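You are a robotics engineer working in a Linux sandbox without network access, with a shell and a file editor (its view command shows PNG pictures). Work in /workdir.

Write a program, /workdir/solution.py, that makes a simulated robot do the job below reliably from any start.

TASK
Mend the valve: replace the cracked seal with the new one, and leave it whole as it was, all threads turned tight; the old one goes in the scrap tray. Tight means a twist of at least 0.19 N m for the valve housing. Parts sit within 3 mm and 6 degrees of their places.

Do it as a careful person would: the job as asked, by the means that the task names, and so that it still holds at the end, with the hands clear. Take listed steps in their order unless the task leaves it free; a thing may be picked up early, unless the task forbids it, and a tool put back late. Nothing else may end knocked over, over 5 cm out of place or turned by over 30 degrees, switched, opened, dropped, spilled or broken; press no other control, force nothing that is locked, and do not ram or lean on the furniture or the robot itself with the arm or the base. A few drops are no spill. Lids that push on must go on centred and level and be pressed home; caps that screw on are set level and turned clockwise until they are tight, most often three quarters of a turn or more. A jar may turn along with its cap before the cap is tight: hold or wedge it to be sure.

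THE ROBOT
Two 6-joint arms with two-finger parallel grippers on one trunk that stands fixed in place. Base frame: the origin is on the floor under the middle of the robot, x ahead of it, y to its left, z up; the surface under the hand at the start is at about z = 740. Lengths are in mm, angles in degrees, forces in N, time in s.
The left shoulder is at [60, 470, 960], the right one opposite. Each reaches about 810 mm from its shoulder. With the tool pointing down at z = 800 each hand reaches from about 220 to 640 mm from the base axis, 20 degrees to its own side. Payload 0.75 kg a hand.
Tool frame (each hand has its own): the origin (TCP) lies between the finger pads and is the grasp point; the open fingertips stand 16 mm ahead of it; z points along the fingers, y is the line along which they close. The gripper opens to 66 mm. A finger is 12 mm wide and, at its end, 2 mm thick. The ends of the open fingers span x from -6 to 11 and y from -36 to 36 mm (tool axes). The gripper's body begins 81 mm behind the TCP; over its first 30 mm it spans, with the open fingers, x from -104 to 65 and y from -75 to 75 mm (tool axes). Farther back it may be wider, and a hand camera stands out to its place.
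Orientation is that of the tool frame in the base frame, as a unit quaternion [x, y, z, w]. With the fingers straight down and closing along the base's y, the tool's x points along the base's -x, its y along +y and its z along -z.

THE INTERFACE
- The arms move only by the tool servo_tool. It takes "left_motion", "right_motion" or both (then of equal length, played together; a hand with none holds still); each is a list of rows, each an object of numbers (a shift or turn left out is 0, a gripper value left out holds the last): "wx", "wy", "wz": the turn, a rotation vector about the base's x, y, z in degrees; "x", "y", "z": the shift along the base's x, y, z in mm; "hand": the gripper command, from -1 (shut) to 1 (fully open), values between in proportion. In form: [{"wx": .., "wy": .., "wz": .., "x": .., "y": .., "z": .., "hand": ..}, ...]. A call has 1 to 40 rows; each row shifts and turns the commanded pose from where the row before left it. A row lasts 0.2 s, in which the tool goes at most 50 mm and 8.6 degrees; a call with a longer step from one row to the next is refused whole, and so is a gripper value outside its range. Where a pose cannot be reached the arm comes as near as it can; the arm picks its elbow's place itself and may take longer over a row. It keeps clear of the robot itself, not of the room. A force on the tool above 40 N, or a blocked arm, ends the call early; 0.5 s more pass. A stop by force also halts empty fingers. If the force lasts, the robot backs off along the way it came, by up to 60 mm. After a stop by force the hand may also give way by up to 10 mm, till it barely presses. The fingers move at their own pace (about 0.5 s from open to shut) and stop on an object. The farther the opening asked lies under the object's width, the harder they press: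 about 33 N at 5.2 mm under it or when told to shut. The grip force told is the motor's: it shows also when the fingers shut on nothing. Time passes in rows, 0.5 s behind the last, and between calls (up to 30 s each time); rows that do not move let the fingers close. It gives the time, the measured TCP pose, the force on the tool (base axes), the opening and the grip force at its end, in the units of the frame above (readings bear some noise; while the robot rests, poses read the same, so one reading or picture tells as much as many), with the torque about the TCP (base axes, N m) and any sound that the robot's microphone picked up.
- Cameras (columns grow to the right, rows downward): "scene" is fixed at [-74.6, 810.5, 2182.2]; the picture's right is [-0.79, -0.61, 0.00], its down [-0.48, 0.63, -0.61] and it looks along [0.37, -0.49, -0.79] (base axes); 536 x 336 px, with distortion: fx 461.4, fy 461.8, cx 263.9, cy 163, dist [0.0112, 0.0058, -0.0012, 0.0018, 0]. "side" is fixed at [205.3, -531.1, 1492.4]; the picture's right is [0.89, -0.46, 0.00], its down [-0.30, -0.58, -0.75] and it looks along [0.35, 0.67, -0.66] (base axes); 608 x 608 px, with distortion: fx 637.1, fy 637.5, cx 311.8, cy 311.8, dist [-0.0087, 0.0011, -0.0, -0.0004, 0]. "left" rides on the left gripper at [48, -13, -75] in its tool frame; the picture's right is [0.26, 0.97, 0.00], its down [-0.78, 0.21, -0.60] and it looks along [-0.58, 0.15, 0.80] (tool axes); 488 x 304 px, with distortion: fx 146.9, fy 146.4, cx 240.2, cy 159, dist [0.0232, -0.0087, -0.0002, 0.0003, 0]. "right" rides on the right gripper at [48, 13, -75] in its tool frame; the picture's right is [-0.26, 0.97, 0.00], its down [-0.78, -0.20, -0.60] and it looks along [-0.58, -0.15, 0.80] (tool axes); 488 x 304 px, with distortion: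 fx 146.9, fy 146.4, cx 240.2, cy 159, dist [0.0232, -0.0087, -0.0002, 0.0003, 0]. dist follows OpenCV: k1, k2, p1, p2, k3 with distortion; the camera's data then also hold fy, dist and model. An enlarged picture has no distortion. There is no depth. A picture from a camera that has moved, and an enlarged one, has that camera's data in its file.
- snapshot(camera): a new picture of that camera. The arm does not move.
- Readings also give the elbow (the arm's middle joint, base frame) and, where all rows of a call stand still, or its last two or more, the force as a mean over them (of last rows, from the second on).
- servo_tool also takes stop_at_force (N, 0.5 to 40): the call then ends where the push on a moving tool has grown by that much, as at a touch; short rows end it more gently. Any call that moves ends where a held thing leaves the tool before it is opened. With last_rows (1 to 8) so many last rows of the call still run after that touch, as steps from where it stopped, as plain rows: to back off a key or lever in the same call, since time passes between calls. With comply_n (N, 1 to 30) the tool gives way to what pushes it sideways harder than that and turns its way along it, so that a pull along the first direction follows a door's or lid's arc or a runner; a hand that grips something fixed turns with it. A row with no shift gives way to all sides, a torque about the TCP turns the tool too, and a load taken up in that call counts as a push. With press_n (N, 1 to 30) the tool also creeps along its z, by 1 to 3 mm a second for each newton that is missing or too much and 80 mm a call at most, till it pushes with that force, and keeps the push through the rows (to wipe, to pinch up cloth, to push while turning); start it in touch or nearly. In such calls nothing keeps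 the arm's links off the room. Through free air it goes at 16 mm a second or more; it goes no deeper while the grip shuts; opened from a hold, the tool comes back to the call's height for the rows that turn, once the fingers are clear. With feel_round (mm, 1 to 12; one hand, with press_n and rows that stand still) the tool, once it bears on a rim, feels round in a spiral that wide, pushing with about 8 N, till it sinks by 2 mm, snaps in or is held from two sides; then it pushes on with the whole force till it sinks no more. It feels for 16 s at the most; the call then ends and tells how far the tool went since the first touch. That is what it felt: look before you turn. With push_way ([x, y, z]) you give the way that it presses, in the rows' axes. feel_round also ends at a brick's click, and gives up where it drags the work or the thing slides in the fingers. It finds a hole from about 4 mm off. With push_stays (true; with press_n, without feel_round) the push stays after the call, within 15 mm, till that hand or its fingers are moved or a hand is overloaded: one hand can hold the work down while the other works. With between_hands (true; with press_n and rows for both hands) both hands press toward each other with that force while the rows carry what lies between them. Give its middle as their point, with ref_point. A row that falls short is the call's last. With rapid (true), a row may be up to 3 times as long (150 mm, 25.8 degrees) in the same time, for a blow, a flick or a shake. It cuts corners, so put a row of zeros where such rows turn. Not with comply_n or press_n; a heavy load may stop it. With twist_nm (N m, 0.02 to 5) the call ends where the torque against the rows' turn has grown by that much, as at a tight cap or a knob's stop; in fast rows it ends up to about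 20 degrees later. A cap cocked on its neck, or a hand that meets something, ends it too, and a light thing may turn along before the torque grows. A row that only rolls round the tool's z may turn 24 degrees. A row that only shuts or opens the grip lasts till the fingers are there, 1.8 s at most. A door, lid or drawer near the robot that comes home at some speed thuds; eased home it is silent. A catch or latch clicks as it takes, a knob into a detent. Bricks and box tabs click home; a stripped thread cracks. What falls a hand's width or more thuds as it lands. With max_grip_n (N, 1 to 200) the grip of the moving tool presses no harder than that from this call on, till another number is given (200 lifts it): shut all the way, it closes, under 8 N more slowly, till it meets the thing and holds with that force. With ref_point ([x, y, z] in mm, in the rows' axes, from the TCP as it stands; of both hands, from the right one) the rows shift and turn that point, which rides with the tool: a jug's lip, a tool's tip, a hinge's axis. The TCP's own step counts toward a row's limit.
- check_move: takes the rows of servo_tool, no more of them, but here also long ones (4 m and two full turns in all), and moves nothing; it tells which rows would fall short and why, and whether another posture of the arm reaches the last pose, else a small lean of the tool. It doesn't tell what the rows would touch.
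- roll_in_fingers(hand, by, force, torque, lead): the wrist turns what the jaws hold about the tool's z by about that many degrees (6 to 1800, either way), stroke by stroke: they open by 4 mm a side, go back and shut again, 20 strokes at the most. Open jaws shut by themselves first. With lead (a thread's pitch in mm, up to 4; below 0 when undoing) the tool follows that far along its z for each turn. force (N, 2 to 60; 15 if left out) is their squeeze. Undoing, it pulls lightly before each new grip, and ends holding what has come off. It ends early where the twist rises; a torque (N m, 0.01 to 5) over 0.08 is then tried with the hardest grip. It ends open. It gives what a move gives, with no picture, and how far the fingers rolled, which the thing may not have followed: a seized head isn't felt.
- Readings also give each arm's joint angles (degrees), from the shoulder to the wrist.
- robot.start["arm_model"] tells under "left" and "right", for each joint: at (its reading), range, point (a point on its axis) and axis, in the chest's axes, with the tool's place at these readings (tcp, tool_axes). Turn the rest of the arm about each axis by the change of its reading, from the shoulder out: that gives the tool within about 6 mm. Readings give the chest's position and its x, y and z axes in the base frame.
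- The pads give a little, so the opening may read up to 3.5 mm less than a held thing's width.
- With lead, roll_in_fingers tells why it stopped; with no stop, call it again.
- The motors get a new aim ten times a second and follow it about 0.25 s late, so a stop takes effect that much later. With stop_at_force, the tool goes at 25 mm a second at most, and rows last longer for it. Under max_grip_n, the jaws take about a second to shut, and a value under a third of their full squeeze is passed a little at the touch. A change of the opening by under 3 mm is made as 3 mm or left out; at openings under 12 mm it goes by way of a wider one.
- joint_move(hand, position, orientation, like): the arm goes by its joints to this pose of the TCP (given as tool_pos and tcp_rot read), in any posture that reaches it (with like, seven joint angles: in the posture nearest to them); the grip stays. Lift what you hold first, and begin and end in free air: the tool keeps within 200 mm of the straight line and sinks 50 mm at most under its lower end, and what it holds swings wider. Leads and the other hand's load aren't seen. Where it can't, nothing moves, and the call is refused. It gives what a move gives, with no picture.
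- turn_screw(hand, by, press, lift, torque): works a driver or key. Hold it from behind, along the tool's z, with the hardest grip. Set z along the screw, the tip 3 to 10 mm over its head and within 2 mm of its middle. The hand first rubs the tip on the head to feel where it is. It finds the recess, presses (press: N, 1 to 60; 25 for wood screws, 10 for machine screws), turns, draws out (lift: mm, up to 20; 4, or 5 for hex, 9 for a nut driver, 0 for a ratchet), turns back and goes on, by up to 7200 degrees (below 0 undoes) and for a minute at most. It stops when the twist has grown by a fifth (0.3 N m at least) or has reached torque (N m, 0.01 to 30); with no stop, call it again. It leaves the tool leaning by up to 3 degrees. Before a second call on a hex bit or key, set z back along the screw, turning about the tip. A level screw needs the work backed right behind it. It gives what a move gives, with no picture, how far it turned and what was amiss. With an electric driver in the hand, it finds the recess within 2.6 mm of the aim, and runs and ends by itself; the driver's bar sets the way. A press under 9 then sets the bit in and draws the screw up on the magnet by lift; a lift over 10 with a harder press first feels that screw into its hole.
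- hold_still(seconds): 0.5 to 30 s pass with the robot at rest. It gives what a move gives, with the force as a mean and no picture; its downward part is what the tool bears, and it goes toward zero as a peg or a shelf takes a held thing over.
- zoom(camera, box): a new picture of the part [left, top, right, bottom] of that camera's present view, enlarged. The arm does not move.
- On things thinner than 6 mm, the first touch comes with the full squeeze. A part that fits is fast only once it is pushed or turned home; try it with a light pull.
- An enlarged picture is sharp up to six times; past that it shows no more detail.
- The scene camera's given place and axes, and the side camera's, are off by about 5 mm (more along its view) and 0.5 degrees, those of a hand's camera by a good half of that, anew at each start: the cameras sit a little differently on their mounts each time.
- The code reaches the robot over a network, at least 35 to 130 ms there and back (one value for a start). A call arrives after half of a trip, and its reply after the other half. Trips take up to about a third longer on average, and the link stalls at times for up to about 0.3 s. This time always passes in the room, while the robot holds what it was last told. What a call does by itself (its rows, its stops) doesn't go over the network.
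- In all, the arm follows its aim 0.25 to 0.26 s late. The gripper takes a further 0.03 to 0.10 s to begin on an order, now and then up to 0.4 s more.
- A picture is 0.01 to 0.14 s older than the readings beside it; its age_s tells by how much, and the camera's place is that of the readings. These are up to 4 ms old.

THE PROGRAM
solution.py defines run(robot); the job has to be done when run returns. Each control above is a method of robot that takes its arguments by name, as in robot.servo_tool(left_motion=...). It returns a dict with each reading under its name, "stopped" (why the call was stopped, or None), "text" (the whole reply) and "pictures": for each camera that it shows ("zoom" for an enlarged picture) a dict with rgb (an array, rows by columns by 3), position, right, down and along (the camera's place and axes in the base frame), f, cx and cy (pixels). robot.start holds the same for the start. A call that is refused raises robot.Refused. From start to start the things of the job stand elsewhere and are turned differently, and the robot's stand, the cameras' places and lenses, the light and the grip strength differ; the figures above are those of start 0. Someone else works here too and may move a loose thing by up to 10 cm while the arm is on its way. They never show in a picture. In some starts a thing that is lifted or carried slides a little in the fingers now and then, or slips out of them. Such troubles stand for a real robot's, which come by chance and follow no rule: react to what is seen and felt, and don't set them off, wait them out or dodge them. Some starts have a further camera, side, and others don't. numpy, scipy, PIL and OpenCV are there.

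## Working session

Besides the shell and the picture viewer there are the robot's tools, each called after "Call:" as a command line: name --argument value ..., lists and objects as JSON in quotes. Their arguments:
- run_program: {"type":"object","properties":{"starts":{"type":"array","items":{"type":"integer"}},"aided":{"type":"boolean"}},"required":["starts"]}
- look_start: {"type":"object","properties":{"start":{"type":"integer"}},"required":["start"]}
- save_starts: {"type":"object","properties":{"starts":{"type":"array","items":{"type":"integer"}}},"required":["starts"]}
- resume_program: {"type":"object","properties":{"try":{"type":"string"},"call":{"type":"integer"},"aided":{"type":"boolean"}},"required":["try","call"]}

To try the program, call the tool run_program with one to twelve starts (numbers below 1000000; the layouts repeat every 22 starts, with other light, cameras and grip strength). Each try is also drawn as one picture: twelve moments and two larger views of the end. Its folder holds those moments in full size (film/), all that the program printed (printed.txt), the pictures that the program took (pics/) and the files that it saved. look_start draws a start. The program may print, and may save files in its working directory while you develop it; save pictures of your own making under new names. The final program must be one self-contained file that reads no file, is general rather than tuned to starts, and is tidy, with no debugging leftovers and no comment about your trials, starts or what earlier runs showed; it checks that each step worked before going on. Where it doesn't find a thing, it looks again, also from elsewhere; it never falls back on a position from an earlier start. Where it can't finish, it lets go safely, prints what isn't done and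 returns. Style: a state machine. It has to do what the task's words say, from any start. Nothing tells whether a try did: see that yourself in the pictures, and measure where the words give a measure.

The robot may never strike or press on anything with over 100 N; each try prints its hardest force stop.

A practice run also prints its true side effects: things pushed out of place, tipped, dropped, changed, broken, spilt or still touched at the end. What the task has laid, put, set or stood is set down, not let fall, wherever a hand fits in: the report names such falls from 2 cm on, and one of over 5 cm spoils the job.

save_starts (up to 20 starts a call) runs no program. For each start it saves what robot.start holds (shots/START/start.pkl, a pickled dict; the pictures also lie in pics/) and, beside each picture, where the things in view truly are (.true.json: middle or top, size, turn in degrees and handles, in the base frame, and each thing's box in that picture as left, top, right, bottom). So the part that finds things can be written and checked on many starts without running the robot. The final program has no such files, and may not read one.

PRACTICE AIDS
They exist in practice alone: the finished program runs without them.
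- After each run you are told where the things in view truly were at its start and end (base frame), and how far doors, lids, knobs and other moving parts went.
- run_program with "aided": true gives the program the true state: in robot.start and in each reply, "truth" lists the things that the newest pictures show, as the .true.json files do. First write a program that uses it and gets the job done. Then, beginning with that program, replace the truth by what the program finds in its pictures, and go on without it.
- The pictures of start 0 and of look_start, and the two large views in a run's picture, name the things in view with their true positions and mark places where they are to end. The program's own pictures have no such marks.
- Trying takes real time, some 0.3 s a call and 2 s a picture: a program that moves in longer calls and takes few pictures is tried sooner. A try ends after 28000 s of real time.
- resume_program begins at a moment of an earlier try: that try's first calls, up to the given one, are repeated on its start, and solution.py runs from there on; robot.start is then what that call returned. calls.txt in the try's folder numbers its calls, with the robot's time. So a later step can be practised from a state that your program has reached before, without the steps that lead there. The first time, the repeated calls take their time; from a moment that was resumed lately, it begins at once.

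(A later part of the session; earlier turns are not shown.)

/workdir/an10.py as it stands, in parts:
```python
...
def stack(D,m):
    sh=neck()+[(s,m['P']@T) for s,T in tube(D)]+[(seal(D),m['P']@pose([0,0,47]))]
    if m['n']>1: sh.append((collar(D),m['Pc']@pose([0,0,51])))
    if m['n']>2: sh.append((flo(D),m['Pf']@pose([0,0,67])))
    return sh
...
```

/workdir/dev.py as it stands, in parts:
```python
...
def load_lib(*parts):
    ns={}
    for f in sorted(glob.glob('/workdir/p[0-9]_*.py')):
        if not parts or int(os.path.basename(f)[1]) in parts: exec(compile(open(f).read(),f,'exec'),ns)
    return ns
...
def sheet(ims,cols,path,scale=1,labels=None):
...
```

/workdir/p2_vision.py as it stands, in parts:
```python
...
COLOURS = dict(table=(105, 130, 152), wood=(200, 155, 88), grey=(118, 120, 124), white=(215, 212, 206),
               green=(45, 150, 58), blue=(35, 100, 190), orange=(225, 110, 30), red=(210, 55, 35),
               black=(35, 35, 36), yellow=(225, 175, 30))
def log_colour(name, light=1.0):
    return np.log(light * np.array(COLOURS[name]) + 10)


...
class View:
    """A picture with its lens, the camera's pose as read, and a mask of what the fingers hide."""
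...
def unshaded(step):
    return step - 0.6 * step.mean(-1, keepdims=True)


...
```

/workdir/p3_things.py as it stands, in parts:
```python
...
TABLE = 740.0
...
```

```bash
cd /workdir && cat p5_hands.py p7_job.py
```

```text
# ---------------------------------------------------------------- what a hand can do

REACH = 575  # of the wrist, from the shoulder
HAND_BODY = [(45, 0), (65, 35), (120, 85)]  # radius, and the height over the fingertips at which it begins


def stood(T, z=TABLE):
    """The pose set upright at this height."""
    return pose([T[0, 3], T[1, 3], z], turn(upright(T)) @ T[:3, :3])


def turned_about(T, point, vector):
    return pose(point) @ pose(axes=turn(vector)) @ pose(-np.asarray(point, float)) @ T


def aligned(axis, target):
    """The least turn that takes one unit vector to another."""
    return turn(unit(np.cross(axis, target)) * np.degrees(np.arccos(np.clip(axis @ target, -1, 1))))


class Hand(Arm):
    """An arm that sees, takes and lays the things on a table."""

    def __init__(self, robot, side, table):
        super().__init__(robot, side)
        self.table, self.riders = table, []

    @property
    def held(self):
        return self.riders[0] if self.riders else None

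    def heard(self, sound):
        return any(line.startswith("heard") and sound in line for line in self.reply["text"].split("\n"))

    def distance(self, point):
        return np.linalg.norm((point - self.shoulder)[:2])

    def axes_at(self, point, lean=0.0, twist=0.0):
        """The hand's axes with its camera looking away from the shoulder."""
        return hand_axes(bearing(point - self.shoulder) + twist, lean)

    def over(self, thing, height, lean=0.0, twist=0.0):
        """The hand's pose with the fingertips on the thing's axis."""
        axes = aligned(UP, thing.place[:3, 2]) @ self.axes_at(thing.spot, lean, twist)
        return along(pose(along(thing.place, height + 4)[:3, 3], axes), 4)

    def lean_for(self, point):
        """The least lean at which the fingertips reach the point with ease."""
        for lean in range(0, 56, 2):
            if np.linalg.norm(point - 200 * self.axes_at(point, lean)[:, 2] - self.shoulder) < REACH:
                return lean
        raise Trouble(f"the {self.side} hand does not reach {point.round()}")

    # Seeing.

    def fit(self, thing, shift, tip, body=None):
        """Looks at a thing that may be off by shift (mm) and tip (degrees), and fits its shape."""
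        place, widen = thing.place, 1 + shift / thing.radius
        view = self.look(apply(place, thing.corners() * [widen, widen, 1]))
        others = [piece for other in self.table.riders + self.riders + self.partner.riders
                  if other is not thing and np.linalg.norm((other.spot - thing.spot)[:2]) < 200
                  for piece in placed(other.body(thing), other.place)]
        if self.partner.held:
            others += placed(fingers(FINGER_ENDS, self.partner.width), self.partner.place)
        spin, eye = tip if isinstance(thing.shapes[0][0], Block) else 0.01, inv(view.camera)
        return view, best_fit(view, body or thing.body(), eye @ place, [shift] * 3 + [tip, tip, spin],
                              placed(others, eye))

    def sight(self, thing, shift=5, tip=1.5, loose=True):
        """Looks at a thing that stands on the table, and learns from it where it and the hand are."""
        view, fit = self.fit(thing, shift, tip)
        if fit.share < 0.55 or fit.count < 25:
            return False
        place = stood(view.camera @ fit.T, thing.spot[2])
        self.learn(view, fit, place if loose else thing.place, [0, 1, 5] if loose else [])
        if loose:
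            thing.leave(thing.carrier, stood(view.camera @ fit.T, thing.spot[2]))
        return True

    def measure(self, thing):
        """Measures how a thing lies in the fingers of either hand."""
        if thing.soft and 35 < self.width < 46.5:
            return
        for shift, tip in ((3, 4), (8, 12)):
            view, fit = self.fit(thing, shift, tip)
            if fit.share > 0.5 and fit.count >= 25:
                thing.leave(thing.carrier, view.camera @ fit.T)
                return
        raise Trouble(f"the {thing.name} is not in the hand as it should be")

    # Moving.

    def straight(self, goal, speed=120, **options):
        stopped = self.move(goal, speed, **options)
        if stopped:
            raise Trouble(stopped)

    def clear_height(self, a, b):
        """How high the fingertips must be to pass from a to b over all that is in the way."""
        body = list(HAND_BODY)
        if self.held:
            body.append((self.held.radius + 8, apply(self.held.place, self.held.corners())[:, 2].min() - self.place[2, 3]))
        way = a[:2] + np.linspace(0, 1, 40)[:, None] * (b - a)[:2]
        tops = [(np.linalg.norm(way - thing.spot[:2], axis=1).min() - thing.radius, thing.top)
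                for thing in self.table.riders + self.partner.riders] + [(0, TABLE + 5)]
        return 15 + max(top - height for far, top in tops for radius, height in body if far < radius)

    def go(self, goal, speed=120):
        """Goes to the goal: up, across and down as far as needed."""
        here = self.place
        height = self.clear_height(here[:3, 3], goal[:3, 3])
        if np.linalg.norm((goal - here)[:2, 3]) > 12:
            if here[2, 3] < height - 3:
                self.straight(raised(here, height - here[2, 3]), min(speed, 60))
            if goal[2, 3] < height - 3:
                self.straight(raised(goal, height - goal[2, 3]), speed)
                speed = min(speed, 60)
        self.straight(goal, speed)

    def rise(self, height, speed=50):
        self.straight(raised(self.place, height - self.place[2, 3]), speed, free=False)

    def carrying(self, place, axes):
        """The hand's pose, with about these axes, that has the held thing on the axis of place."""
        T = pose(axes=axes) @ self.held.offset
        R = aligned(T[:3, 2], place[:3, 2])
        return pose(place[:3, 3] - R @ T[:3, 3], R @ axes)

    # Taking and laying.

    def jaws(self, width, force=200):
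        self.send([self.aim_q] * (3 if width else 8), grip=width, max_grip_n=force)

    def close_on(self, thing, width=None, force=200):
        self.jaws(0, force)
        if not -5 < self.width - (width or thing.width) < 3:
            raise Trouble(f"the fingers missed the {thing.name}")

    def release(self, carrier, place=None):
        thing = self.held
        thing.leave(carrier, thing.place if place is None else place)
        self.jaws(66)

    def grasp(self, thing, lean=0.0, twist=0.0):
        """Comes down over a thing whose place is known, and takes it."""
        tips = max(thing.tips, TABLE - 0.5 - thing.spot[2])
        self.straight(self.over(thing, tips + 6, lean, twist), 30)
        self.settle(self.over(thing, tips + 6, lean, twist), 0.6)
        self.straight(self.over(thing, tips, lean, twist), 15, free=False)
        if thing.soft and thing.carrier is self.table:
            self.close_on(thing, thing.width - 5, 6)
        else:
            self.close_on(thing)
        thing.leave(self, thing.place)

    def pick(self, thing, lean=0.0):
        """Takes a thing up from where it lies."""
        for above, shift in ((45, 10), (15, 3)):
            self.go(self.over(thing, thing.top - thing.spot[2] + above, lean))
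            if not self.sight(thing, shift):
                raise Trouble(f"the {thing.name} is not where it was")
        self.grasp(thing, lean)
        self.rise(self.place[2, 3] + 25, 30)

    def lay(self, spot, floor=TABLE, lean=0.0):
        """Sets the held thing down on a spot and lets go."""
        thing, axes = self.held, self.axes_at(spot, lean)
        place = pose([*spot[:2], floor])
        self.go(self.carrying(raised(place, 30), axes), 90)
        self.measure(thing)
        self.straight(self.carrying(raised(place, 6), axes), 30)
        self.straight(self.carrying(raised(place, -2.5), axes), 15, free=False)
        self.release(self.table, stood(thing.place, floor))
        self.rise(thing.top + 25)
# ---------------------------------------------------------------- the job

MEETING = np.array([360, 130, TABLE + 165])  # where the right hand holds the piston by its foot
ASIDE = np.array([520, -330, TABLE + 190])  # where it waits with it
RIGHT_REST = np.array([330, -280, TABLE + 220])
RIGHT_TURNING = np.array([500, -160, TABLE + 220])
FINGERS_DOWN, FINGERS_LEVEL = np.array([35, 0, 108, 0, 75, 0.0]), np.array([45, 20, 130, 0, -70, 0.0])
LEVEL = 105  # the lean at which the fingers pass under the seal


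class Job:
    def __init__(self, robot):
        self.table = Thing("table", "table", 0, 0, [])
        self.left, self.right = Hand(robot, "left", self.table), Hand(robot, "right", self.table)
        self.left.partner, self.right.partner = self.right, self.left
        self.valve, self.stand, self.tray = make_valve(), make_stand(), make_tray()
        self.housing, self.piston, self.lid = make_housing(), make_piston(), make_lid()
        self.collar, self.float, self.funnel = make_collar(), make_float(), make_funnel()
        self.old, self.new = make_seal("cracked seal", "black"), make_seal("new seal", "red")
        for thing, height in ((self.housing, 26), (self.piston, 29), (self.lid, 96)):
            thing.put(self.valve, pose(height * UP))
        for thing in (self.old, self.collar, self.float, self.funnel):
            thing.put(self.piston, pose(thing.seat * UP))
        self.new.put(self.stand, pose(20 * UP))

    def free_spot(self, thing, wish, hands, keep_off=()):
        """The spot nearest to wish at which these hands have room to lay and take the thing."""
        x, y = np.meshgrid(np.arange(300, self.valve.spot[0] + 1, 10), np.arange(-200, 701, 10))
        spots = np.stack([x.ravel(), y.ravel(), np.full(x.size, TABLE)], 1)
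        lack = np.zeros(len(spots))
        for hand in hands:
            far = np.linalg.norm((spots - hand.shoulder)[:, :2], axis=1)
            lack += np.maximum(far - REACH, 0) + np.maximum(290 - far, 0)
        rooms = [(other.spot, other.radius + (125 if max(other.top - TABLE, thing.height) > 80 else 70))
                 for other in self.table.riders if other is not thing]
        for point, room in rooms + list(keep_off):
            lack += np.maximum(room - np.linalg.norm((spots - point)[:, :2], axis=1), 0)
        return spots[np.argmin(20 * lack + np.linalg.norm((spots - wish)[:, :2], axis=1))]

    def park(self):
        hand = self.left
        thing = hand.held
        wish = hand.shoulder + 380 * heading(bearing(self.valve.spot - hand.shoulder) + 35)
        hand.lay(self.free_spot(thing, wish, [hand], [(MEETING, 180)]))
        hand.sight(thing)

    def relay(self, hand):
        thing = hand.held
        hand.lay(self.free_spot(thing, np.array([330, 0, TABLE]), [self.left, self.right]))
        hand.sight(thing)

    @property
    def lean(self):
        """The left hand's lean at the valve."""
        return self.left.lean_for(self.valve.spot + 235 * UP)

    def bring_over(self, target, height, axes):
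        """Brings what the left hand holds to just over this height on the target's axis."""
        hand = self.left
        beside = pose(-45 * unit(axes[:, 0] * [1, 1, 0]) + 15 * UP)
        hand.go(beside @ hand.carrying(along(target.place, height), axes), 90)
        hand.measure(hand.held)
        if target.carrier is self.right:
            hand.measure(target)
        elif not hand.sight(target, 4, loose=False):
            raise Trouble(f"the {target.name} is not where it was")
        hand.straight(hand.carrying(along(target.place, height + 8), axes), 40)
        hand.straight(hand.carrying(along(target.place, height + 3), axes), 20)
        hand.settle(hand.carrying(along(target.place, height + 3), axes), 0.25)

    def push_to(self, target, height, axes, most, step=1.5):
        """Pushes what the left hand holds down the target's axis; tells how far it fell short."""
        return self.left.shove(target, self.left.carrying(along(target.place, height), axes), most, step)

    def slide_to(self, target, height, axes):
        """Like push_to for a loose fit: in one stroke, since parts that pause on the way tend to catch."""
        self.left.move(self.left.carrying(along(target.place, height), axes), 25, free=False, stop_at_force=15)
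        return self.push_to(target, height, axes, 8, 2)

    # The states; each returns the next.

    def learn_arms(self):
        left, right, at = self.left, self.right, self.valve.spot
        right.straight(pose(RIGHT_REST, right.axes_at(RIGHT_REST)))
        left.straight(pose(at + [-50, 0, 220], hand_axes(0)))
        if not (left.find_fingers() and right.find_fingers()):
            raise Trouble("the fingers do not show")
        left.sight(self.valve, 20, 5, False)
        for offset, yaw, lean in (([-90, 90, 130], -40, 0), ([-80, -50, 160], 30, 15), ([0, 0, 190], 0, 0)):
            left.straight(pose(at + offset, hand_axes(yaw, lean)))
            left.sight(self.valve, loose=False)
        return self.pull_funnel

    def pull_funnel(self):
        hand, funnel = self.left, self.funnel
        hand.go(hand.over(funnel, 60, self.lean))
        hand.sight(self.valve, loose=False)
        hand.grasp(funnel, self.lean)
        start = hand.place
        cocked = turned_about(start, apply(funnel.place, 10 * UP), [3, 0, 0])
        for height in range(1, 40):
            q = hand.joints_for(raised(cocked, height))
            hand.send([hand.command(q, np.clip((q - hand.q) / 0.05, -1, 1))] * 2)
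            if hand.heard("pop"):
                break
        hand.straight(raised(start, 32), 30, free=False)
        hand.measure(funnel)
        self.park()
        return self.lift_stack

    def lift_stack(self):
        hand, piston = self.left, self.piston
        hand.go(hand.over(piston, 135, self.lean))
        hand.sight(self.valve, loose=False)
        hand.grasp(piston, self.lean)
        self.lid.put(piston, pose(self.lid.seat * UP))
        if hand.shove(self.valve, raised(hand.place, 88), 25, 3) > 5:
            raise Trouble("the piston does not come out")
        return self.hand_over

    def hand_over(self):
        left, right, piston = self.left, self.right, self.piston
        left.go(left.carrying(pose(MEETING), left.axes_at(MEETING)), 80)
        right.swing(pose(RIGHT_TURNING, right.axes_at(RIGHT_TURNING, 80)), FINGERS_LEVEL)
        axes = right.axes_at(MEETING, LEVEL)
        ahead = unit(axes[:, 2] * [1, 1, 0])
        right.straight(pose(MEETING - 110 * ahead + 20 * UP, axes))
        for back, shift, tip in ((70, 15, 4), (35, 4, 2)):
            right.straight(pose(piston.spot - back * ahead + 8 * UP, axes), 60)
            view, fit = right.fit(piston, shift, tip, UNDERSIDE)
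            if fit.share < 0.6:
                raise Trouble("the piston's foot does not show")
            right.learn(view, fit, piston.place, [5])
        right.straight(pose(piston.spot - 22 * ahead + 8 * UP, axes), 30)
        right.straight(pose(piston.spot + 5 * ahead + 8 * UP, axes), 30)
        right.close_on(piston, 32)
        left.release(right)
        left.rise(piston.top + 25)
        return self.strip

    def strip(self):
        hand, piston = self.left, self.piston
        ring = max(piston.riders, key=lambda rider: rider.seat)
        twist = (bearing(self.right.shoulder - MEETING) - bearing(MEETING - hand.shoulder)) % 180 - 90
        hand.go(hand.over(piston, piston.height + 25, twist=twist))
        hand.measure(piston)
        hand.grasp(ring, twist=twist)
        axis = piston.place[:3, 2]
        hand.straight(turned_about(hand.place, ring.spot, -11 * axis), 30, free=False)
        goal = pose(axis * (piston.height + 10 - ring.seat)) @ hand.place
        if hand.shove(piston, goal, 20, 3) > 5:
            raise Trouble(f"the {ring.name} sticks on the tube")
        hand.measure(ring)
        if ring is not self.old:
            self.park()
            return self.strip
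        return self.start_seal

    def start_seal(self):
        hand, right, seal, piston = self.left, self.right, self.new, self.piston
        hand.rise(piston.top + 25)
        right.straight(pose(ASIDE, right.axes_at(ASIDE, LEVEL)), 80)
        self.relay(hand)
        lean = hand.lean_for(seal.spot + 20 * UP)
        hand.go(hand.over(self.stand, 70, lean))
        hand.sight(self.stand, 10)
        hand.pick(seal, lean)
        axes = hand.axes_at(MEETING, lean, -lean)
        hand.go(pose(MEETING + (piston.height + 40) * UP, axes), 90)
        right.straight(right.carrying(pose(MEETING), right.axes_at(MEETING, LEVEL)), 80)
        self.bring_over(piston, piston.height, axes)
        if self.push_to(piston, piston.height - 16, axes, 20) > 3:
            raise Trouble("the new seal does not go on the tube")
        hand.release(piston)
        hand.rise(piston.top + 25)
        return self.thread_collar

    def thread_collar(self):
        hand, piston, collar = self.left, self.piston, self.collar
        hand.pick(collar)
        axes = hand.axes_at(MEETING)
        self.bring_over(piston, piston.height, axes)
        self.slide_to(piston, self.new.offset[2, 3] + 4, axes)
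        if self.push_to(piston, collar.seat - 2, axes, 24, 2.5) > 4:
            raise Trouble("the collar does not push the seal home")
        self.new.put(piston, pose(self.new.seat * UP))
        hand.release(piston, along(piston.place, collar.seat))
        hand.rise(piston.top + 25)
        hand.measure(piston)
        return self.thread_float

    def thread_float(self):
        hand, piston, ring = self.left, self.piston, self.float
        hand.pick(ring)
        axes = hand.axes_at(MEETING)
        self.bring_over(piston, piston.height, axes)
        if self.slide_to(piston, ring.seat - 1, axes) > 3:
            raise Trouble("the float sticks on the tube")
        hand.release(piston, along(piston.place, ring.seat))
        hand.rise(piston.top + 25)
        return self.take_stack

    def take_stack(self):
        left, right, piston = self.left, self.right, self.piston
        left.go(left.over(piston, piston.height + 25, self.lean))
        left.measure(piston)
        left.grasp(piston, self.lean)
        right.jaws(66)
        right.straight(pose(-70 * unit(right.place[:3, 2] * [1, 1, 0])) @ right.place, 50)
        right.straight(pose(RIGHT_TURNING, right.axes_at(RIGHT_TURNING, 80)))
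        right.swing(pose(RIGHT_REST, right.axes_at(RIGHT_REST)), FINGERS_DOWN)
        return self.lower_stack

    def lower_stack(self):
        hand, piston, valve = self.left, self.piston, self.valve
        axes = hand.axes_at(valve.spot, self.lean)
        self.bring_over(valve, 102, axes)
        if self.slide_to(valve, 28, axes) > 3:
            raise Trouble("the piston sticks in the housing")
        hand.release(valve, along(valve.place, 29))
        hand.rise(piston.top + 25)
        hand.sight(valve, 3, loose=False)
        return self.fit_lid

    def fit_lid(self):
        hand, lid, valve = self.left, self.lid, self.valve
        hand.pick(lid, self.lean)
        axes = hand.axes_at(valve.spot, self.lean)
        self.bring_over(valve, 135, axes)
        self.slide_to(valve, 104, axes)
        self.push_to(valve, 93, axes, 22)
        hand.release(valve, along(valve.place, 96))
        hand.rise(valve.top + 25)
        hand.sight(valve, 3, loose=False)
        return self.fit_funnel

    def fit_funnel(self):
        hand, funnel, valve = self.left, self.funnel, self.valve
        hand.pick(funnel, self.lean)
        axes = hand.axes_at(valve.spot, self.lean)
        self.bring_over(valve, 135, axes)
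        self.push_to(valve, 122, axes, 22, 1)
        hand.release(self.piston, along(self.piston.place, funnel.seat))
        hand.rise(valve.top + 25)
        hand.sight(valve, 3, loose=False)
        return self.scrap_seal

    def scrap_seal(self):
        hand, tray = self.right, self.tray
        hand.pick(self.old)
        hand.go(hand.over(tray, 110))
        hand.sight(tray, 15, 3)
        hand.lay(tray.spot, TABLE + 4)
        hand.go(pose(RIGHT_REST, hand.axes_at(RIGHT_REST)))
        return None
```

```bash
cd /workdir && cat xlib.py exp.py dev.py showlog.py; cat mk.sh; ls runs | tail -5; ls runs/067_start3 | head -40; head -c 9000 runs/067_start3/printed.txt
```

```text
import pickle, io, sys, copyreg, os
np.set_printoptions(precision=2,suppress=True,linewidth=200)
LOG=[]; DEV=dict(n=0,quiet=False)
def keep(view,tag,fit=None,**k):
    LOG.append(dict(tag=tag,rgb=view.rgb,f=view.f,c=view.c,dist=view.dist,hidden=view.hidden,camera=view.camera,marks=getattr(fit,'marks',None),good=getattr(fit,'good',None),**k))
def flush(): pickle.dump(LOG,open('log.pkl','wb'))
class Counted:
    def __init__(s,robot): s.r=robot; s.start=robot.start; s.Refused=robot.Refused
    def __getattr__(s,k):
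        if k.startswith('__') or k=='r': raise AttributeError(k)
        f=getattr(s.r,k)
        def g(*a,**kw):
            DEV['n']+=1; r=f(*a,**kw)
            if 'truth' in r and r.get('pictures'): DEV['truth']={t['name']:t for t in r['truth'] if 'centre' in t}
            snd=[l for l in r['text'].split('\n') if l.startswith('heard')]
            if snd or r.get('stopped') or 'out of reach' in r['text']: print('   ! call',DEV['n'],k,snd or '',(r.get('stopped') or '')[:90],'REACH' if 'out of reach' in r['text'] else '')
            return r
        return g
NAMES={'piston':'valve piston','new seal':'new seal','cracked seal':'cracked seal','collar':'backing collar','float':'valve float','housing':'valve housing','lid':'housing lid','funnel':'overflow funnel','stand':'seal stand','tray':'scrap tray','valve':'valve housing'}
def miss(thing,T):
    t=DEV.get('truth',{}).get(NAMES[thing.name])
    if not t: return ''
    return 'err %s tilt %.1f/%d'%((apply(T,[0,0,64 if thing.name=='valve' else thing.height/2])-t['centre']).round(1),tilt(T),t['tilt'])
_fit=Hand.fit
def logged_fit(self,thing,*a,**k):
    view,fit=_fit(self,thing,*a,**k); keep(view,'%s %s %.2f'%(self.side[0],thing.name,fit.share),fit,T=fit.T,guess=thing.place,n=DEV['n'])
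    if not DEV['quiet']: print('   #%d %s %s %.2f n%d'%(len(LOG)-1,self.side[0],thing.name,fit.share,fit.count),gap(view.camera@fit.T,thing.place).round(1)[:5],miss(thing,view.camera@fit.T))
    return view,fit
Hand.fit=logged_fit
_shove=Hand.shove
def logged_shove(self,*a,**k):
    n=DEV['n']; p=a[0].spot; r=_shove(self,*a,**k)
    if not DEV['quiet']: print('   shove',DEV['n']-n,'calls, short %.1f'%r,'F',F(self),'work moved',(a[0].spot-p).round(1))
    return r
Hand.shove=logged_shove
def tr(a,*names):
    T={t['name']:t for t in a.robot.snapshot(camera=a.side).get('truth',[]) if 'centre' in t}
    return ' '.join('%s%s/%d/y%d'%(n,np.array(t['centre']).astype(int),t['tilt'],t['yaw']) for n in names for k,t in T.items() if k.endswith(n))
def F(a): return np.array(a.reply[a.side+'_wrist_force'])
def status(a,tag=''):
    H=a.place; print(tag,'t',a.reply['t'],H[:3,3].round(1),'q',a.q.round(),'F',F(a),'M',a.reply[a.side+'_moment'],'w',a.width)
def snap(a,tag,pts=None): keep(a.look(pts),tag)
class P(pickle.Pickler):
    def persistent_id(s,o):
        if isinstance(o,Counted): return 'robot'
        if isinstance(o,type) and globals().get(o.__name__) is o and o.__module__==Hand.__module__: return o.__name__
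def save(name,obj):
    f=io.BytesIO(); P(f).dump((obj,DEV['n'])); open(name+'.pkl','wb').write(f.getvalue())
def restore(robot,path):
    u=pickle.Unpickler(open(path,'rb')); c=Counted(robot); u.persistent_load=lambda k: c if k=='robot' else globals()[k]
    obj,DEV['n']=u.load(); return obj
def run(robot):
    try: test(robot)
    finally: flush()
def setup(robot):
    j=Job(Counted(robot))
    T={t['name']:t for t in robot.start['truth'] if 'centre' in t}
    for t in (j.valve,j.stand,j.tray): t.put(j.table,pose([*T[NAMES[t.name]]['centre'][:2],TABLE]))
    return j
def resume(robot,tr,call):
    import glob
    j,name=restore(robot,glob.glob('/workdir/runs/%s*/cp%d.pkl'%(tr,call))[0]); return j,getattr(j,name)
def drive(j,state,until=None):
    while state is not None:
        print('==',state.__name__,'call',DEV['n'],'t',j.left.reply['t']); save('cp%d'%DEV['n'],(j,state.__name__))
        if state.__name__==until: break
        state=state()
_close=Hand.close_on
def logged_close(self,thing,*a,**k):
    z=self.place[:3,3]-thing.spot; f=F(self)
    try: return _close(self,thing,*a,**k)
    finally:
        if not DEV['quiet']: print('   close',thing.name,'at',z.round(1),'->',(self.place[:3,3]-thing.spot).round(1),'w',self.width,'F',f,F(self))
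Hand.close_on=logged_close
def trace(a,*names):
    send=a.send
    def g(*x,**k):
        r=send(*x,**k); print('     ',(a.place[:3,3]-[0,0,TABLE]).round(1),F(a),a.width,tr(a,*names) if names else ''); return r
    a.send=g
def untrace(a): del a.send
def resync(j,robot):
    for a in (j.left,j.right): a.take_reading(robot.start); a.lose_aim()
def test(robot):
    j,s=resume(robot,'049',75); drive(j,s)
import numpy as np, cv2, json, pickle, glob, sys, os, time
np.set_printoptions(precision=2,suppress=True,linewidth=200)
def load_lib(*parts):
    ns={}
    for f in sorted(glob.glob('/workdir/p[0-9]_*.py')):
        if not parts or int(os.path.basename(f)[1]) in parts: exec(compile(open(f).read(),f,'exec'),ns)
    return ns
def load_pic(path):
    d=json.load(open(path[:-4]+'.json'))
    d['rgb']=cv2.imread(path)[:,:,::-1].copy()
    return d
def sheet(ims,cols,path,scale=1,labels=None):
    h=max(i.shape[0] for i in ims);w=max(i.shape[1] for i in ims)
    out=np.zeros(((len(ims)+cols-1)//cols*h,cols*w,3),np.uint8)
    for k,i in enumerate(ims):
        i=np.ascontiguousarray(i)
        if labels: i=i.copy(); cv2.putText(i,str(labels[k]),(4,16),0,0.55,(255,255,0),1,cv2.LINE_AA)
        out[k//cols*h:k//cols*h+i.shape[0],k%cols*w:k%cols*w+i.shape[1]]=i
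    if scale!=1: out=cv2.resize(out,None,fx=scale,fy=scale,interpolation=cv2.INTER_AREA if scale<1 else cv2.INTER_CUBIC)
    cv2.imwrite(path,out[:,:,::-1])
def draw(view,fits,scale=2):
    im=cv2.resize(view.rgb,None,fx=scale,fy=scale,interpolation=cv2.INTER_CUBIC)
    if view.hidden.any():
        cs,_=cv2.findContours(cv2.resize(view.hidden,None,fx=scale,fy=scale,interpolation=cv2.INTER_NEAREST),cv2.RETR_LIST,cv2.CHAIN_APPROX_NONE); cv2.drawContours(im,cs,-1,(0,200,200),1)
    for f in fits if isinstance(fits,list) else [fits]:
        if f is None or not hasattr(f,'marks'): continue
        for u,g in zip(f.marks,f.good):
            cv2.circle(im,tuple(int(v) for v in ((u+.5)*scale-.5)*16),14,(255,0,255) if g else (255,255,0),-1,cv2.LINE_AA,4)
    return im
def logged(run):
    return pickle.load(open(sorted(glob.glob('/workdir/runs/'+run+'*'))[-1]+'/log.pkl','rb'))
def as_view(e,View):
    c=e['camera']; v=View(dict(rgb=e['rgb'],f=e['f'][0],fy=e['f'][1],cx=e['c'][0],cy=e['c'][1],dist=e['dist'],position=c[:3,3],right=c[:3,0],down=c[:3,1],along=c[:3,2])); v.hidden=e['hidden']; return v
from dev import *
d=sys.argv[1] if len(sys.argv)>1 and sys.argv[1]!='-' else sorted(glob.glob('runs/*'))[-1]
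if not os.path.isdir(d): d=sorted(glob.glob('runs/'+d+'*'))[-1]
L=pickle.load(open(d+'/log.pkl','rb'))
idx=eval(sys.argv[2]) if len(sys.argv)>2 else range(len(L))
idx=list(range(len(L)))[idx] if isinstance(idx,slice) else list(idx)
print(d,len(L))
def im(e):
    i=e['rgb'].copy()
    if e.get('marks') is not None and len(sys.argv)<4:
        for u,g in zip(e['marks'],e['good']): cv2.circle(i,tuple(int(v) for v in np.clip(u,-999,999)*16),16,(255,0,255) if g else (255,255,0),-1,cv2.LINE_AA,4)
    return i
sheet([im(L[i]) for i in idx],3,'pics/a.png',1,['%d %s'%(i,L[i]['tag']) for i in idx])
cat p[0-9]_*.py xlib.py ${1:-exp.py} > solution.py
063_start3
064_start3
065_start3
066_start3
067_start3
calls.txt
cp126.pkl
cp171.pkl
cp223.pkl
cp268.pkl
cp333.pkl
cp405.pkl
cp434.pkl
cp445.pkl
cp468.pkl
cp543.pkl
cp601.pkl
cp75.pkl
cp87.pkl
film
film.png
log.pkl
pics
printed.txt
solution.py
== hand_over call 75 t 121.5
   #0 r piston 0.93 n127 [13.5 -2.7 -1.7 -2.4 -2.6] err [11.3 -0.7 -2.4] tilt 3.5/0
   #1 r piston 0.86 n168 [-2.1  0.3 -0.2 -0.1  0.2] err [-1.7  0.1 -0.7] tilt 0.2/0
   close piston at [2.2 4.3 6.6] -> [2.3 4.4 6.6] w 30.4 F [-1.7 -1.6 -0.6] [-1.2 -1.7 -1. ]
== strip call 87 t 152.1
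   #2 l piston 0.75 n258 [-3.6 -1.5  0.6 -1.3  2. ] err [-1.3 -0.7  0.3] tilt 2.3/0
   close lid at [-0.3  0.8  8.3] -> [0.  0.3 8.8] w 57.5 F [-6.4  7.7 -5.6] [1.3 0.2 0.9]
   shove 20 calls, short -0.8 F [ 10.8 -11.    6. ] work moved [-0.3  0.2  0.4]
   #3 l lid 0.83 n265 [ 1.4  0.  -0.3  1.  -2.5] err [0.5 0.5 0.5] tilt 1.2/1
   #4 l lid 0.62 n199 [-0.2 -0.1  0.2 -0.1 -0.2] err [-0.7 -1.   0. ] tilt 0.6/0
   #5 l lid 0.66 n213 [-0.3 -0.4 -0.2 -0.3 -0. ] err [-1.  -1.1 -0.2] tilt 0.3/0
== strip call 126 t 219.1
   #6 l piston 0.74 n216 [ 4.1  0.6  0.2  0.4 -2.3] err [ 0.  -0.5  0.6] tilt 0.8/0
   close float at [-0.6  0.6  7.2] -> [-0.8  0.9  7.6] w 46.4 F [-5.9  6.4 -4.5] [-3.4  3.8  0.1]
   shove 28 calls, short -0.8 F [ 0.6 -1.1 -1. ] work moved [-1.1  0.6  0.6]
   #7 l float 0.91 n284 [0.8 0.7 0.1 1.2 0.1] err [0.4 1.1 1.2] tilt 0.5/0
   #8 l float 0.99 n314 [-0.4 -0.5 -0.4 -0.2 -0.2] err [-0.2 -0.7  0.5] tilt 0.6/1
   #9 l float 0.80 n260 [-0.5  0.1  0.3 -0.4  0. ] err [-0.5 -0.3  0.3] tilt 0.4/0
== strip call 171 t 303.2
   #10 l piston 0.90 n269 [-0.2  2.  -0.   1.  -0. ] err [-0.2  0.4  0.1] tilt 0.3/0
   close collar at [ 0.3 -0.9  4.9] -> [-0.4 -0.7  5.7] w 32.8 F [ 1.  -1.5 -2.4] [-3.4  3.7  0.6]
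   shove 31 calls, short 0.1 F [-1.   2.  -0.2] work moved [-1.5  0.7  0.3]
   #11 l collar 0.87 n280 [-1.1  0.5  1.1  0.3  0.6] err [-0.   0.9  1. ] tilt 0.9/1
   #12 l collar 0.88 n283 [-0.1 -0.2 -0.8  0.  -0.1] err [-0.5  0.2 -0.1] tilt 0.2/0
   #13 l collar 0.94 n309 [-0.   0.2 -0.7  0.   0.3] err [-0.1  0.6 -0.7] tilt 0.3/0
== strip call 223 t 396.1
   #14 l piston 0.92 n217 [ 0.4  0.3  0.4  0.2 -0.3] err [0.6 0.7 0.9] tilt 0.8/1
   close cracked seal at [ 0.2 -0.1 -0.8] -> [ 0.3 -0.1 -0.7] w 48.5 F [-5.2  6.7 -4.4] [-4.5  4.9 -0.8]
   shove 35 calls, short -1.3 F [-5.9  5.9 -5.6] work moved [0.1 1.2 7.2]
   #15 l cracked seal 0.97 n272 [-0.4  0.8 -0.1 -0.  -0. ] err [0.5 1.4 0.4] tilt 1.0/1
== start_seal call 268 t 464.4
   #16 l cracked seal 1.00 n303 [ 0.3 -0.8 -0.3 -0.1 -0.1] err [0.  0.1 1.7] tilt 0.4/0
   #17 l cracked seal 0.88 n270 [ 0.1  0.6  1.7 -0.2  0. ] err [-0.5  0.7  1.7] tilt 0.2/0
   #18 l stand 0.86 n261 [-0.7 -0.3  0.  -0.1 -0.5] err [-0.9 -0.3  0.5] tilt 0.5/0
   #19 l new seal 0.80 n163 [0.1 0.1 0.2 0.1 0.4] err [-0.9 -0.1  0.2] tilt 0.4/0
   #20 l new seal 0.82 n228 [-0.   0.1  0.2  0.1  0.2] err [-0.9 -0.   0.2] tilt 0.2/0
   close new seal at [-0.5 -0.7 -3. ] -> [-0.1 -0.7 -3. ] w 48.3 F [-1.1  1.9 -1.2] [ 3.4 -2.7 -0.5]
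   #21 l new seal 1.00 n295 [ 0.4 -0.4  0.2 -0.7  0.3] err [ 0.1 -0.2  0.2] tilt 0.8/1
   #22 l piston 0.87 n129 [-0.4 -0.5 -0.3 -0.2  0.2] err [ 0.1 -0.   0.5] tilt 0.1/0
   shove 24 calls, short 0.0 F [ -8.1   9.1 -12.1] work moved [-0.9  0.1 -3.9]
== thread_collar call 333 t 583.2
   #23 l collar 0.92 n254 [-0.   0.5 -0.4  0.   0.3] err [ 0.1  0.8 -0.4] tilt 0.3/0
   #24 l collar 0.94 n343 [ 0.   0.2  0.1 -0.   0.1] err [0.4 0.8 0.1] tilt 0.1/0
   close collar at [-0.2  0.6  6.3] -> [-0.1 -0.8  6.3] w 32.8 F [ 0.1  1.6 -3. ] [-0.1  0.1  0.1]
   #25 l collar 0.85 n277 [ 0.2 -0.7  0.5 -0.3  0.1] err [ 0.1 -0.3  0.1] tilt 0.5/0
   #26 l piston 0.93 n190 [-2.5 -6.8  0.6 -4.5  1.4] err [-1.2 -3.3  1.2] tilt 4.8/1
   shove 7 calls, short 0.0 F [-2.2  0.6 -2. ] work moved [ 0.2 -0.2 -0.6]
   shove 44 calls, short 0.3 F [-7.   7.  -4.9] work moved [ -1.8  -1.6 -17.2]
   #27 l piston 0.85 n265 [ 1.9  5.3 -4.2  5.5 -1.5] err [-0.1 -0.1  0.2] tilt 0.7/1
== thread_float call 405 t 695.6
   #28 l float 0.77 n208 [ 0.4  0.5  0.4 -0.3 -0.3] err [-0.2  0.8  0.4] tilt 0.5/0
   #29 l float 0.78 n268 [ 0.  -0.2  0.3 -0.2  0. ] err [-0.3  0.9  0.3] tilt 0.2/0
   close float at [-0.2  0.7  6.4] -> [0.5 0.6 6.6] w 46.4 F [ 0.   0.6 -1.2] [-1.8 -0.1  0.7]
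   #30 l float 0.84 n266 [ 1.  -0.1 -0.1  0.4 -0.3] err [-0.   0.3  0.1] tilt 0.7/1
   #31 l piston 0.76 n207 [-1.   0.7  0.1  0.2  0.3] err [-1.2  0.4 -0.1] tilt 0.9/1
   shove 10 calls, short 2.6 F [ 1.  -1.  -0.3] work moved [-0.6 -0.7 -5. ]
== take_stack call 434 t 767.8
   #32 l piston 0.65 n195 [ 1.2  0.7  0.4  0.5 -0.7] err [-0.1  0.4  0.4] tilt 1.0/1
   close piston at [-0.3 -1.5 87.6] -> [-0.8 -1.4 87.9] w 22.5 F [-4.7  5.6 -4.9] [-4.9  6.4  0. ]
== lower_stack call 445 t 793.6
   #33 l piston 0.61 n141 [-0.1 -0.5  0.4 -0.4 -0. ] err [-0.7  0.7  0.1] tilt 0.4/1
   #34 l valve 0.80 n181 [-0.1  0.1 -1.  -0.  -0.1] err [-0.2  0.1 -1. ] tilt 0.1/0
   shove 9 calls, short 1.5 F [ 5.4 -1.9  0. ] work moved [0. 0. 0.]
   #35 l valve 0.96 n367 [-0.2 -0.2 -0.4 -0.1  0. ] err [-0.2 -0.  -0.4] tilt 0.1/0
== fit_lid call 468 t 831.8
   #36 l lid 0.68 n188 [ 0.9  1.5 -0.1  0.  -0.3] err [-0.1  0.7 -0.1] tilt 0.3/0
   #37 l lid 0.64 n223 [-0.   0.1  0.2 -0.  -0.1] err [-0.2  0.9  0.2] tilt 0.1/0
   close lid at [-0.1  0.2  8.6] -> [-0.1  0.5  8.7] w 57.3 F [-0.7 -0.1 -2.6] [ 0.8  0.7 -0.4]
   #38 l lid 0.68 n216 [ 0.7  0.8  0.2  0.4 -0.5] err [-0.3  0.1 -0.3] tilt 0.5/0
   #39 l valve 0.93 n239 [-0.5  0.1 -0.6 -0.1 -0. ] err [-0.5  0.3 -0.6] tilt 0.1/0
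   ! call 493 servo_tool  stopped in row 7 (left hand): the force on the tool changed by as much as was asked; the c 
   shove 10 calls, short 15.8 F [-14.6   4.6  -3.5] work moved [0. 0. 0.]
   ! call 532 servo_tool ['heard: snap']  
   shove 37 calls, short 2.4 F [-14.7   4.2  -6.9] work moved [0. 0. 0.]
   #40 l valve 0.96 n325 [ 0.3  0.  -0.1 -0.  -0.1] err [ 0.2  0.1 -0.1] tilt 0.1/0
== fit_funnel call 543 t 940.8
   #41 l funnel 0.98 n238 [ 0.3  0.4  0.2 -0.1  0.1] err [-0.1  0.3  0.2] tilt 0.1/0
   #42 l funnel 0.90 n284 [-0.   0.1  0.  -0.   0.1] err [-0.   0.3  0. ] tilt 0.1/0
   close funnel at [-0.7 -1.1 23.2] -> [-0.5 -1.1 23.3] w 33.4 F [-4.6 -1.6 -1.5] [1.9 0.  0.7]
   #43 l funnel 0.87 n196 [ 0.1  1.3  1.5  2.9 -0.4] err [-0.3  0.1  0.8] tilt 2.9/3
   #44 l valve 1.00 n196 [-0.1  0.1 -0.6 -0.1 -0.2] err [-0.3  0.3 -0.6] tilt 0.2/0
   ! call 590 servo_tool ['heard: snap']  
   shove 32 calls, short -0.4 F [ 6.7 -2.6  3. ] work moved [0. 0. 0.]
   #45 l valve 0.97 n352 [ 0.3  0.   0.2  0.1 -0.2] err [ 0.1 -0.1  0.2] tilt 0.3/0
== scrap_seal call 601 t 1027.7
   #46 r cracked seal 0.95 n229 [-2.6 -1.2 -1.4  0.2  0.4] err [-3.4 -0.3 -1.4] tilt 0.4/0
   #47 r cracked seal 0.96 n308 [-0.2  0.3  0.5 -0.   0. ] err [-2.6 -1.3  0.5] tilt 0.0/0
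   close cracked seal at [ 0.3 -0.   0.8] -> [ 0.2 -0.2  0.9] w 45.8 F [-4.1 -6.2 -1.1] [ 1.2  2.3 -0.3]
   #48 r tray 0.76 n70 [ 0.3 -0.7 -6.4 -5.3 -0.8] err [ 0.2  0.4 -6. ] tilt 5.3/0
```

```bash
cd /workdir && cat > an18.py <<'E'
from dev import *
ims=[];lab=[]
for s in (0,3,10,13,15,16):
    st=pickle.load(open(f'shots/{s}/start.pkl','rb'))
    for c in ('left','right','scene'):
        ims.append(cv2.resize(st['pictures'][c]['rgb'],(488,304)));lab.append(f'{s} {c}')
sheet(ims,3,'pics/a.png',1,lab)
E
python3 an18.py; ls shots/10 shots/10/pics; cat shots/10/pics/*left.true.json | head -c 1500
```

```text
shots/10:
pics
start.pkl

shots/10/pics:
000_left.json
000_left.png
000_left.true.json
000_right.json
000_right.png
000_right.true.json
000_scene.json
000_scene.png
000_scene.true.json
000_side.json
000_side.png
000_side.true.json
{"time_s": 0.0, "things": [{"name": "valve piston", "centre": [470.0, 310.0, 822.0], "size": [32.0, 32.0, 106.0], "yaw": -90.0, "tilt": 0, "foot_top_z": [769.0, 875.0], "box": [164, 104, 176, 110]}, {"name": "new seal", "centre": [451.0, -19.0, 762.0], "size": [50.0, 50.0, 4.0], "yaw": -58.0, "tilt": 0, "foot_top_z": [760.0, 764.0], "box": [26, 47, 54, 73]}, {"name": "valve housing", "centre": [470.0, 310.0, 804.0], "size": [59.0, 59.0, 76.0], "yaw": -90.0, "tilt": 0, "foot_top_z": [766.0, 842.0], "box": [163, 87, 193, 110]}, {"name": "housing lid", "centre": [470.0, 310.0, 845.0], "size": [59.0, 59.0, 18.0], "yaw": -90.0, "tilt": 0, "foot_top_z": [836.0, 854.0], "box": [156, 94, 186, 110]}, {"name": "overflow funnel", "centre": [470.0, 310.0, 884.0], "size": [38.0, 36.0, 38.0], "yaw": -90.0, "tilt": 0, "foot_top_z": [865.0, 903.0], "box": [153, 107, 171, 111]}, {"name": "scrap", "top": [470.0, -180.0, 744.0], "size": [124.0, 94.0], "yaw":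 -90.0}, {"name": "scrap tray", "centre": [470.0, -180.0, 752.0], "size": [130.0, 100.0, 25.0], "yaw": -90.0, "tilt": 0, "foot_top_z": [740.0, 765.0], "box": [-30, 28, 23, 86]}]}
```

View /workdir/pics/a.png

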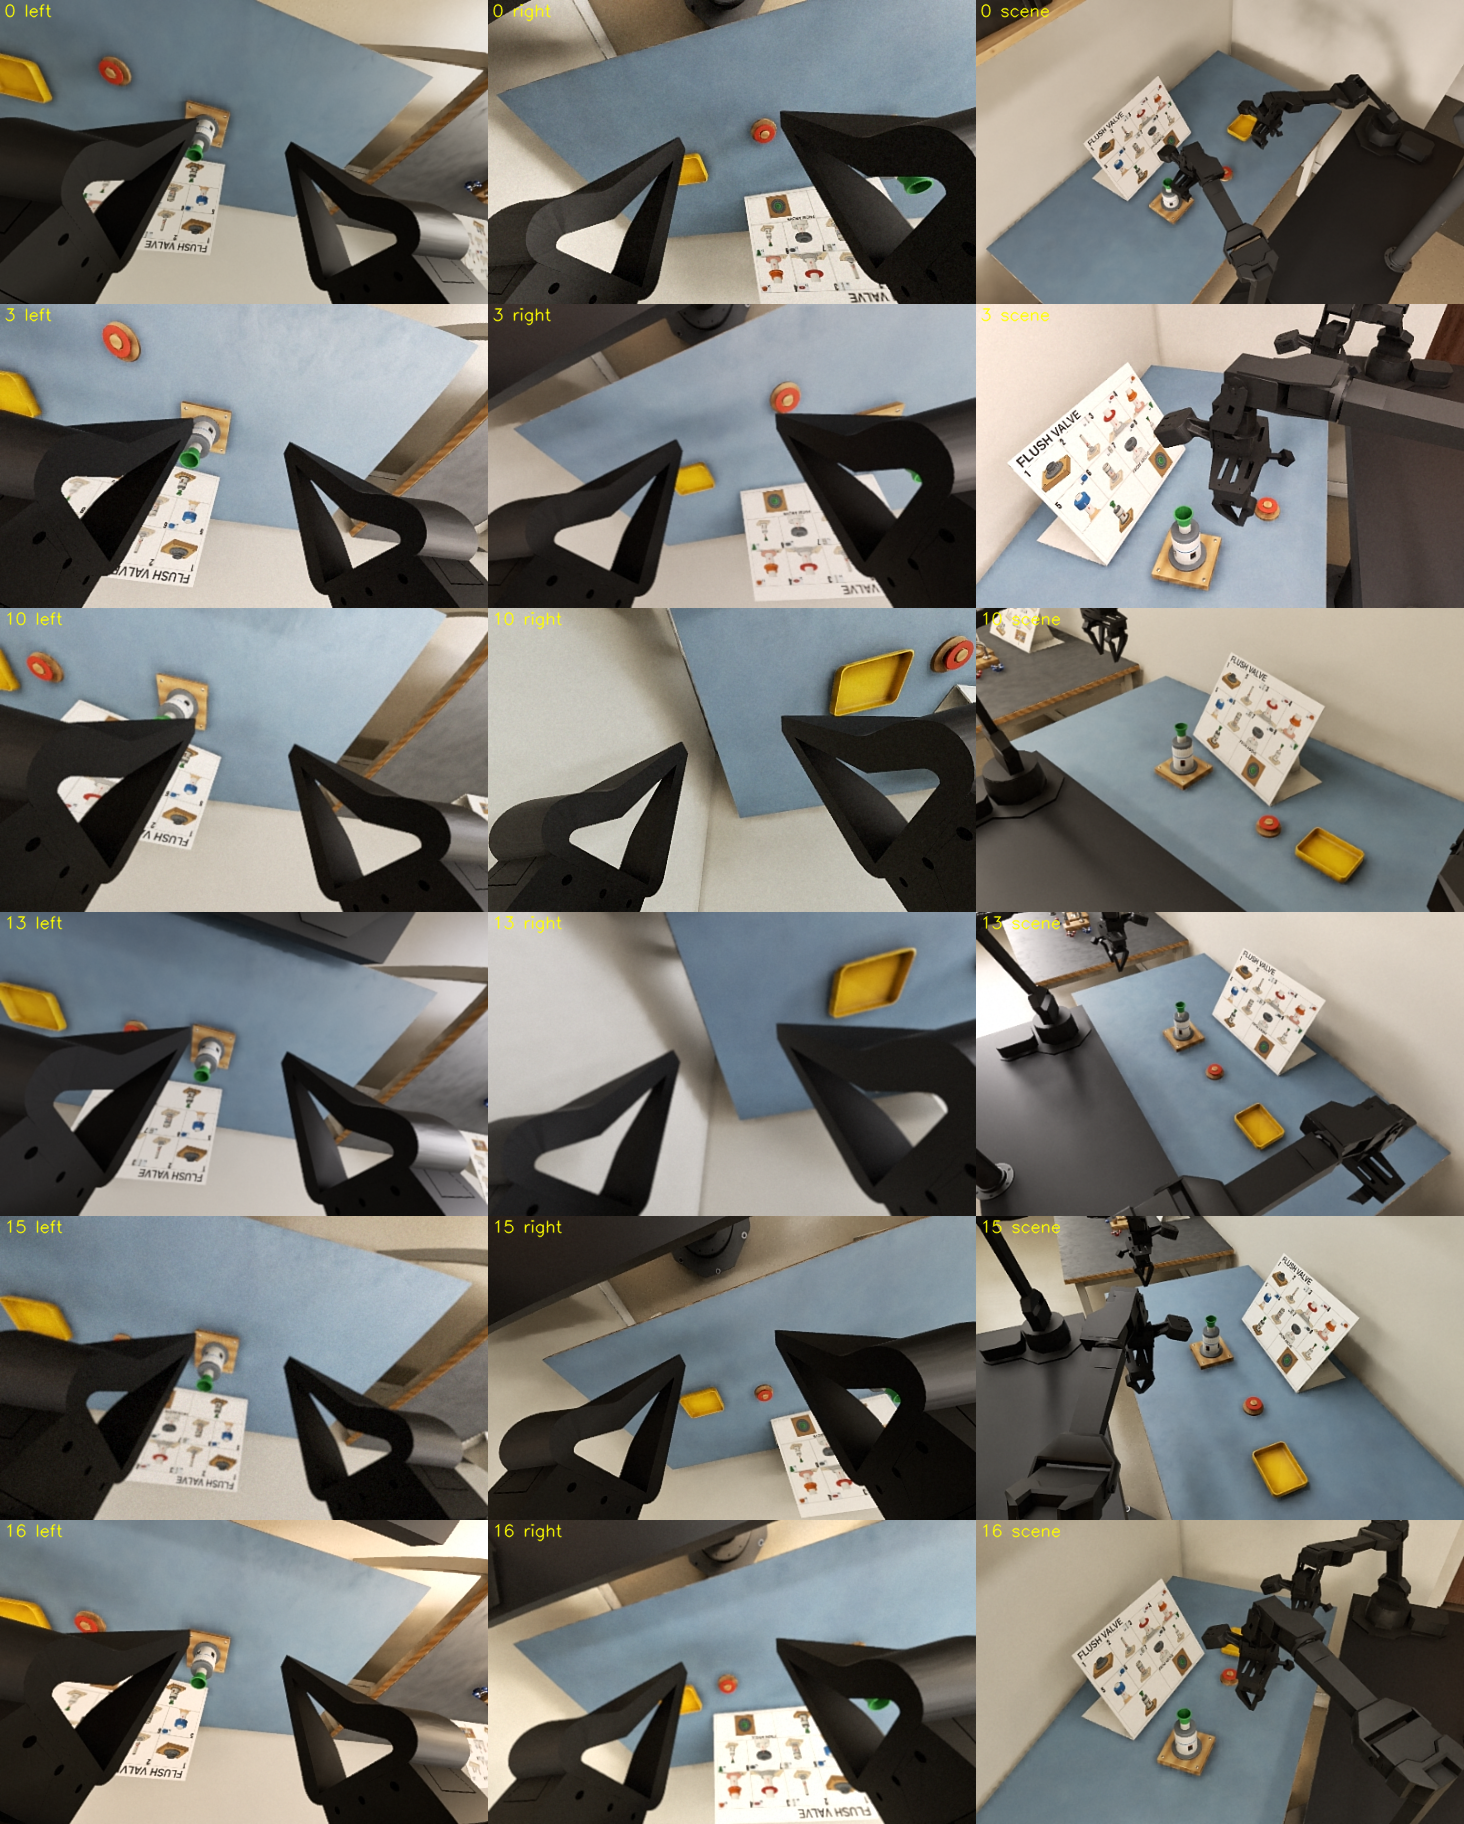

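```bash
cd /workdir && cat > an19.py <<'E'
from dev import *
ns=load_lib(1,2,3); globals().update(ns)
AREA=np.array([[240,-520],[720,720]])
def colour_map(view):
    h,w=view.hidden.shape
    rays=view.rays(np.stack(np.meshgrid(np.arange(w),np.arange(h)),-1).astype(float))@view.camera[:3,:3].T
    eye=view.camera[:3,3]
    at=eye[:2]+rays[...,:2]*((TABLE-eye[2])/np.minimum(rays[...,2:],-1e-3))
    logs=np.log(view.soft+10)
    on=(at>[330,-250]).all(-1)&(at<[580,550]).all(-1)&(view.hidden==0)&(logs[...,2]>logs[...,0]+0.05)
    logs=logs-np.median(logs[on],0)+log_colour('table')
    d=np.linalg.norm(unshaded(logs[:,:,None]-np.array([log_colour(c) for c in COLOURS])),axis=-1)
    return d.argmin(-1),d.min(-1),logs
if __name__=='__main__':
  ims=[];lab=[];pal=np.array(list(COLOURS.values()),np.uint8)
  for s in (0,3,10,13,16):
    st=pickle.load(open(f'shots/{s}/start.pkl','rb'))
    for c in ('left','right','scene'):
        v=View(st['pictures'][c]); k,d,logs=colour_map(v)
        ims.append(cv2.resize(pal[k],(488,304)));lab.append(f'{s} {c}')
  sheet(ims,3,'pics/a.png',1,lab)
E
python3 an19.py; python3 - <<'E'
import json,glob
names=set()
for f in glob.glob('/workdir/shots/*/pics/*.true.json'):
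    for t in json.load(open(f))['things']: names.add((t['name'],tuple(k for k in t if k not in('name','box'))))
for n in sorted(names): print(n)
E
```

```text
('backing collar', ('centre', 'size', 'yaw', 'tilt', 'foot_top_z'))
('cracked seal', ('centre', 'size', 'yaw', 'tilt', 'foot_top_z'))
('housing lid', ('centre', 'size', 'yaw', 'tilt', 'foot_top_z'))
('leaflet', ('centre', 'size', 'yaw', 'tilt', 'foot_top_z'))
('new seal', ('centre', 'size', 'yaw', 'tilt', 'foot_top_z'))
('overflow funnel', ('centre', 'size', 'yaw', 'tilt', 'foot_top_z'))
('scrap', ('top', 'size', 'yaw'))
('scrap tray', ('centre', 'size', 'yaw', 'tilt', 'foot_top_z'))
('seal stand', ('centre', 'size', 'yaw', 'tilt', 'foot_top_z'))
('valve housing', ('centre', 'size', 'yaw', 'tilt', 'foot_top_z'))
('valve piston', ('centre', 'size', 'yaw', 'tilt', 'foot_top_z'))
```

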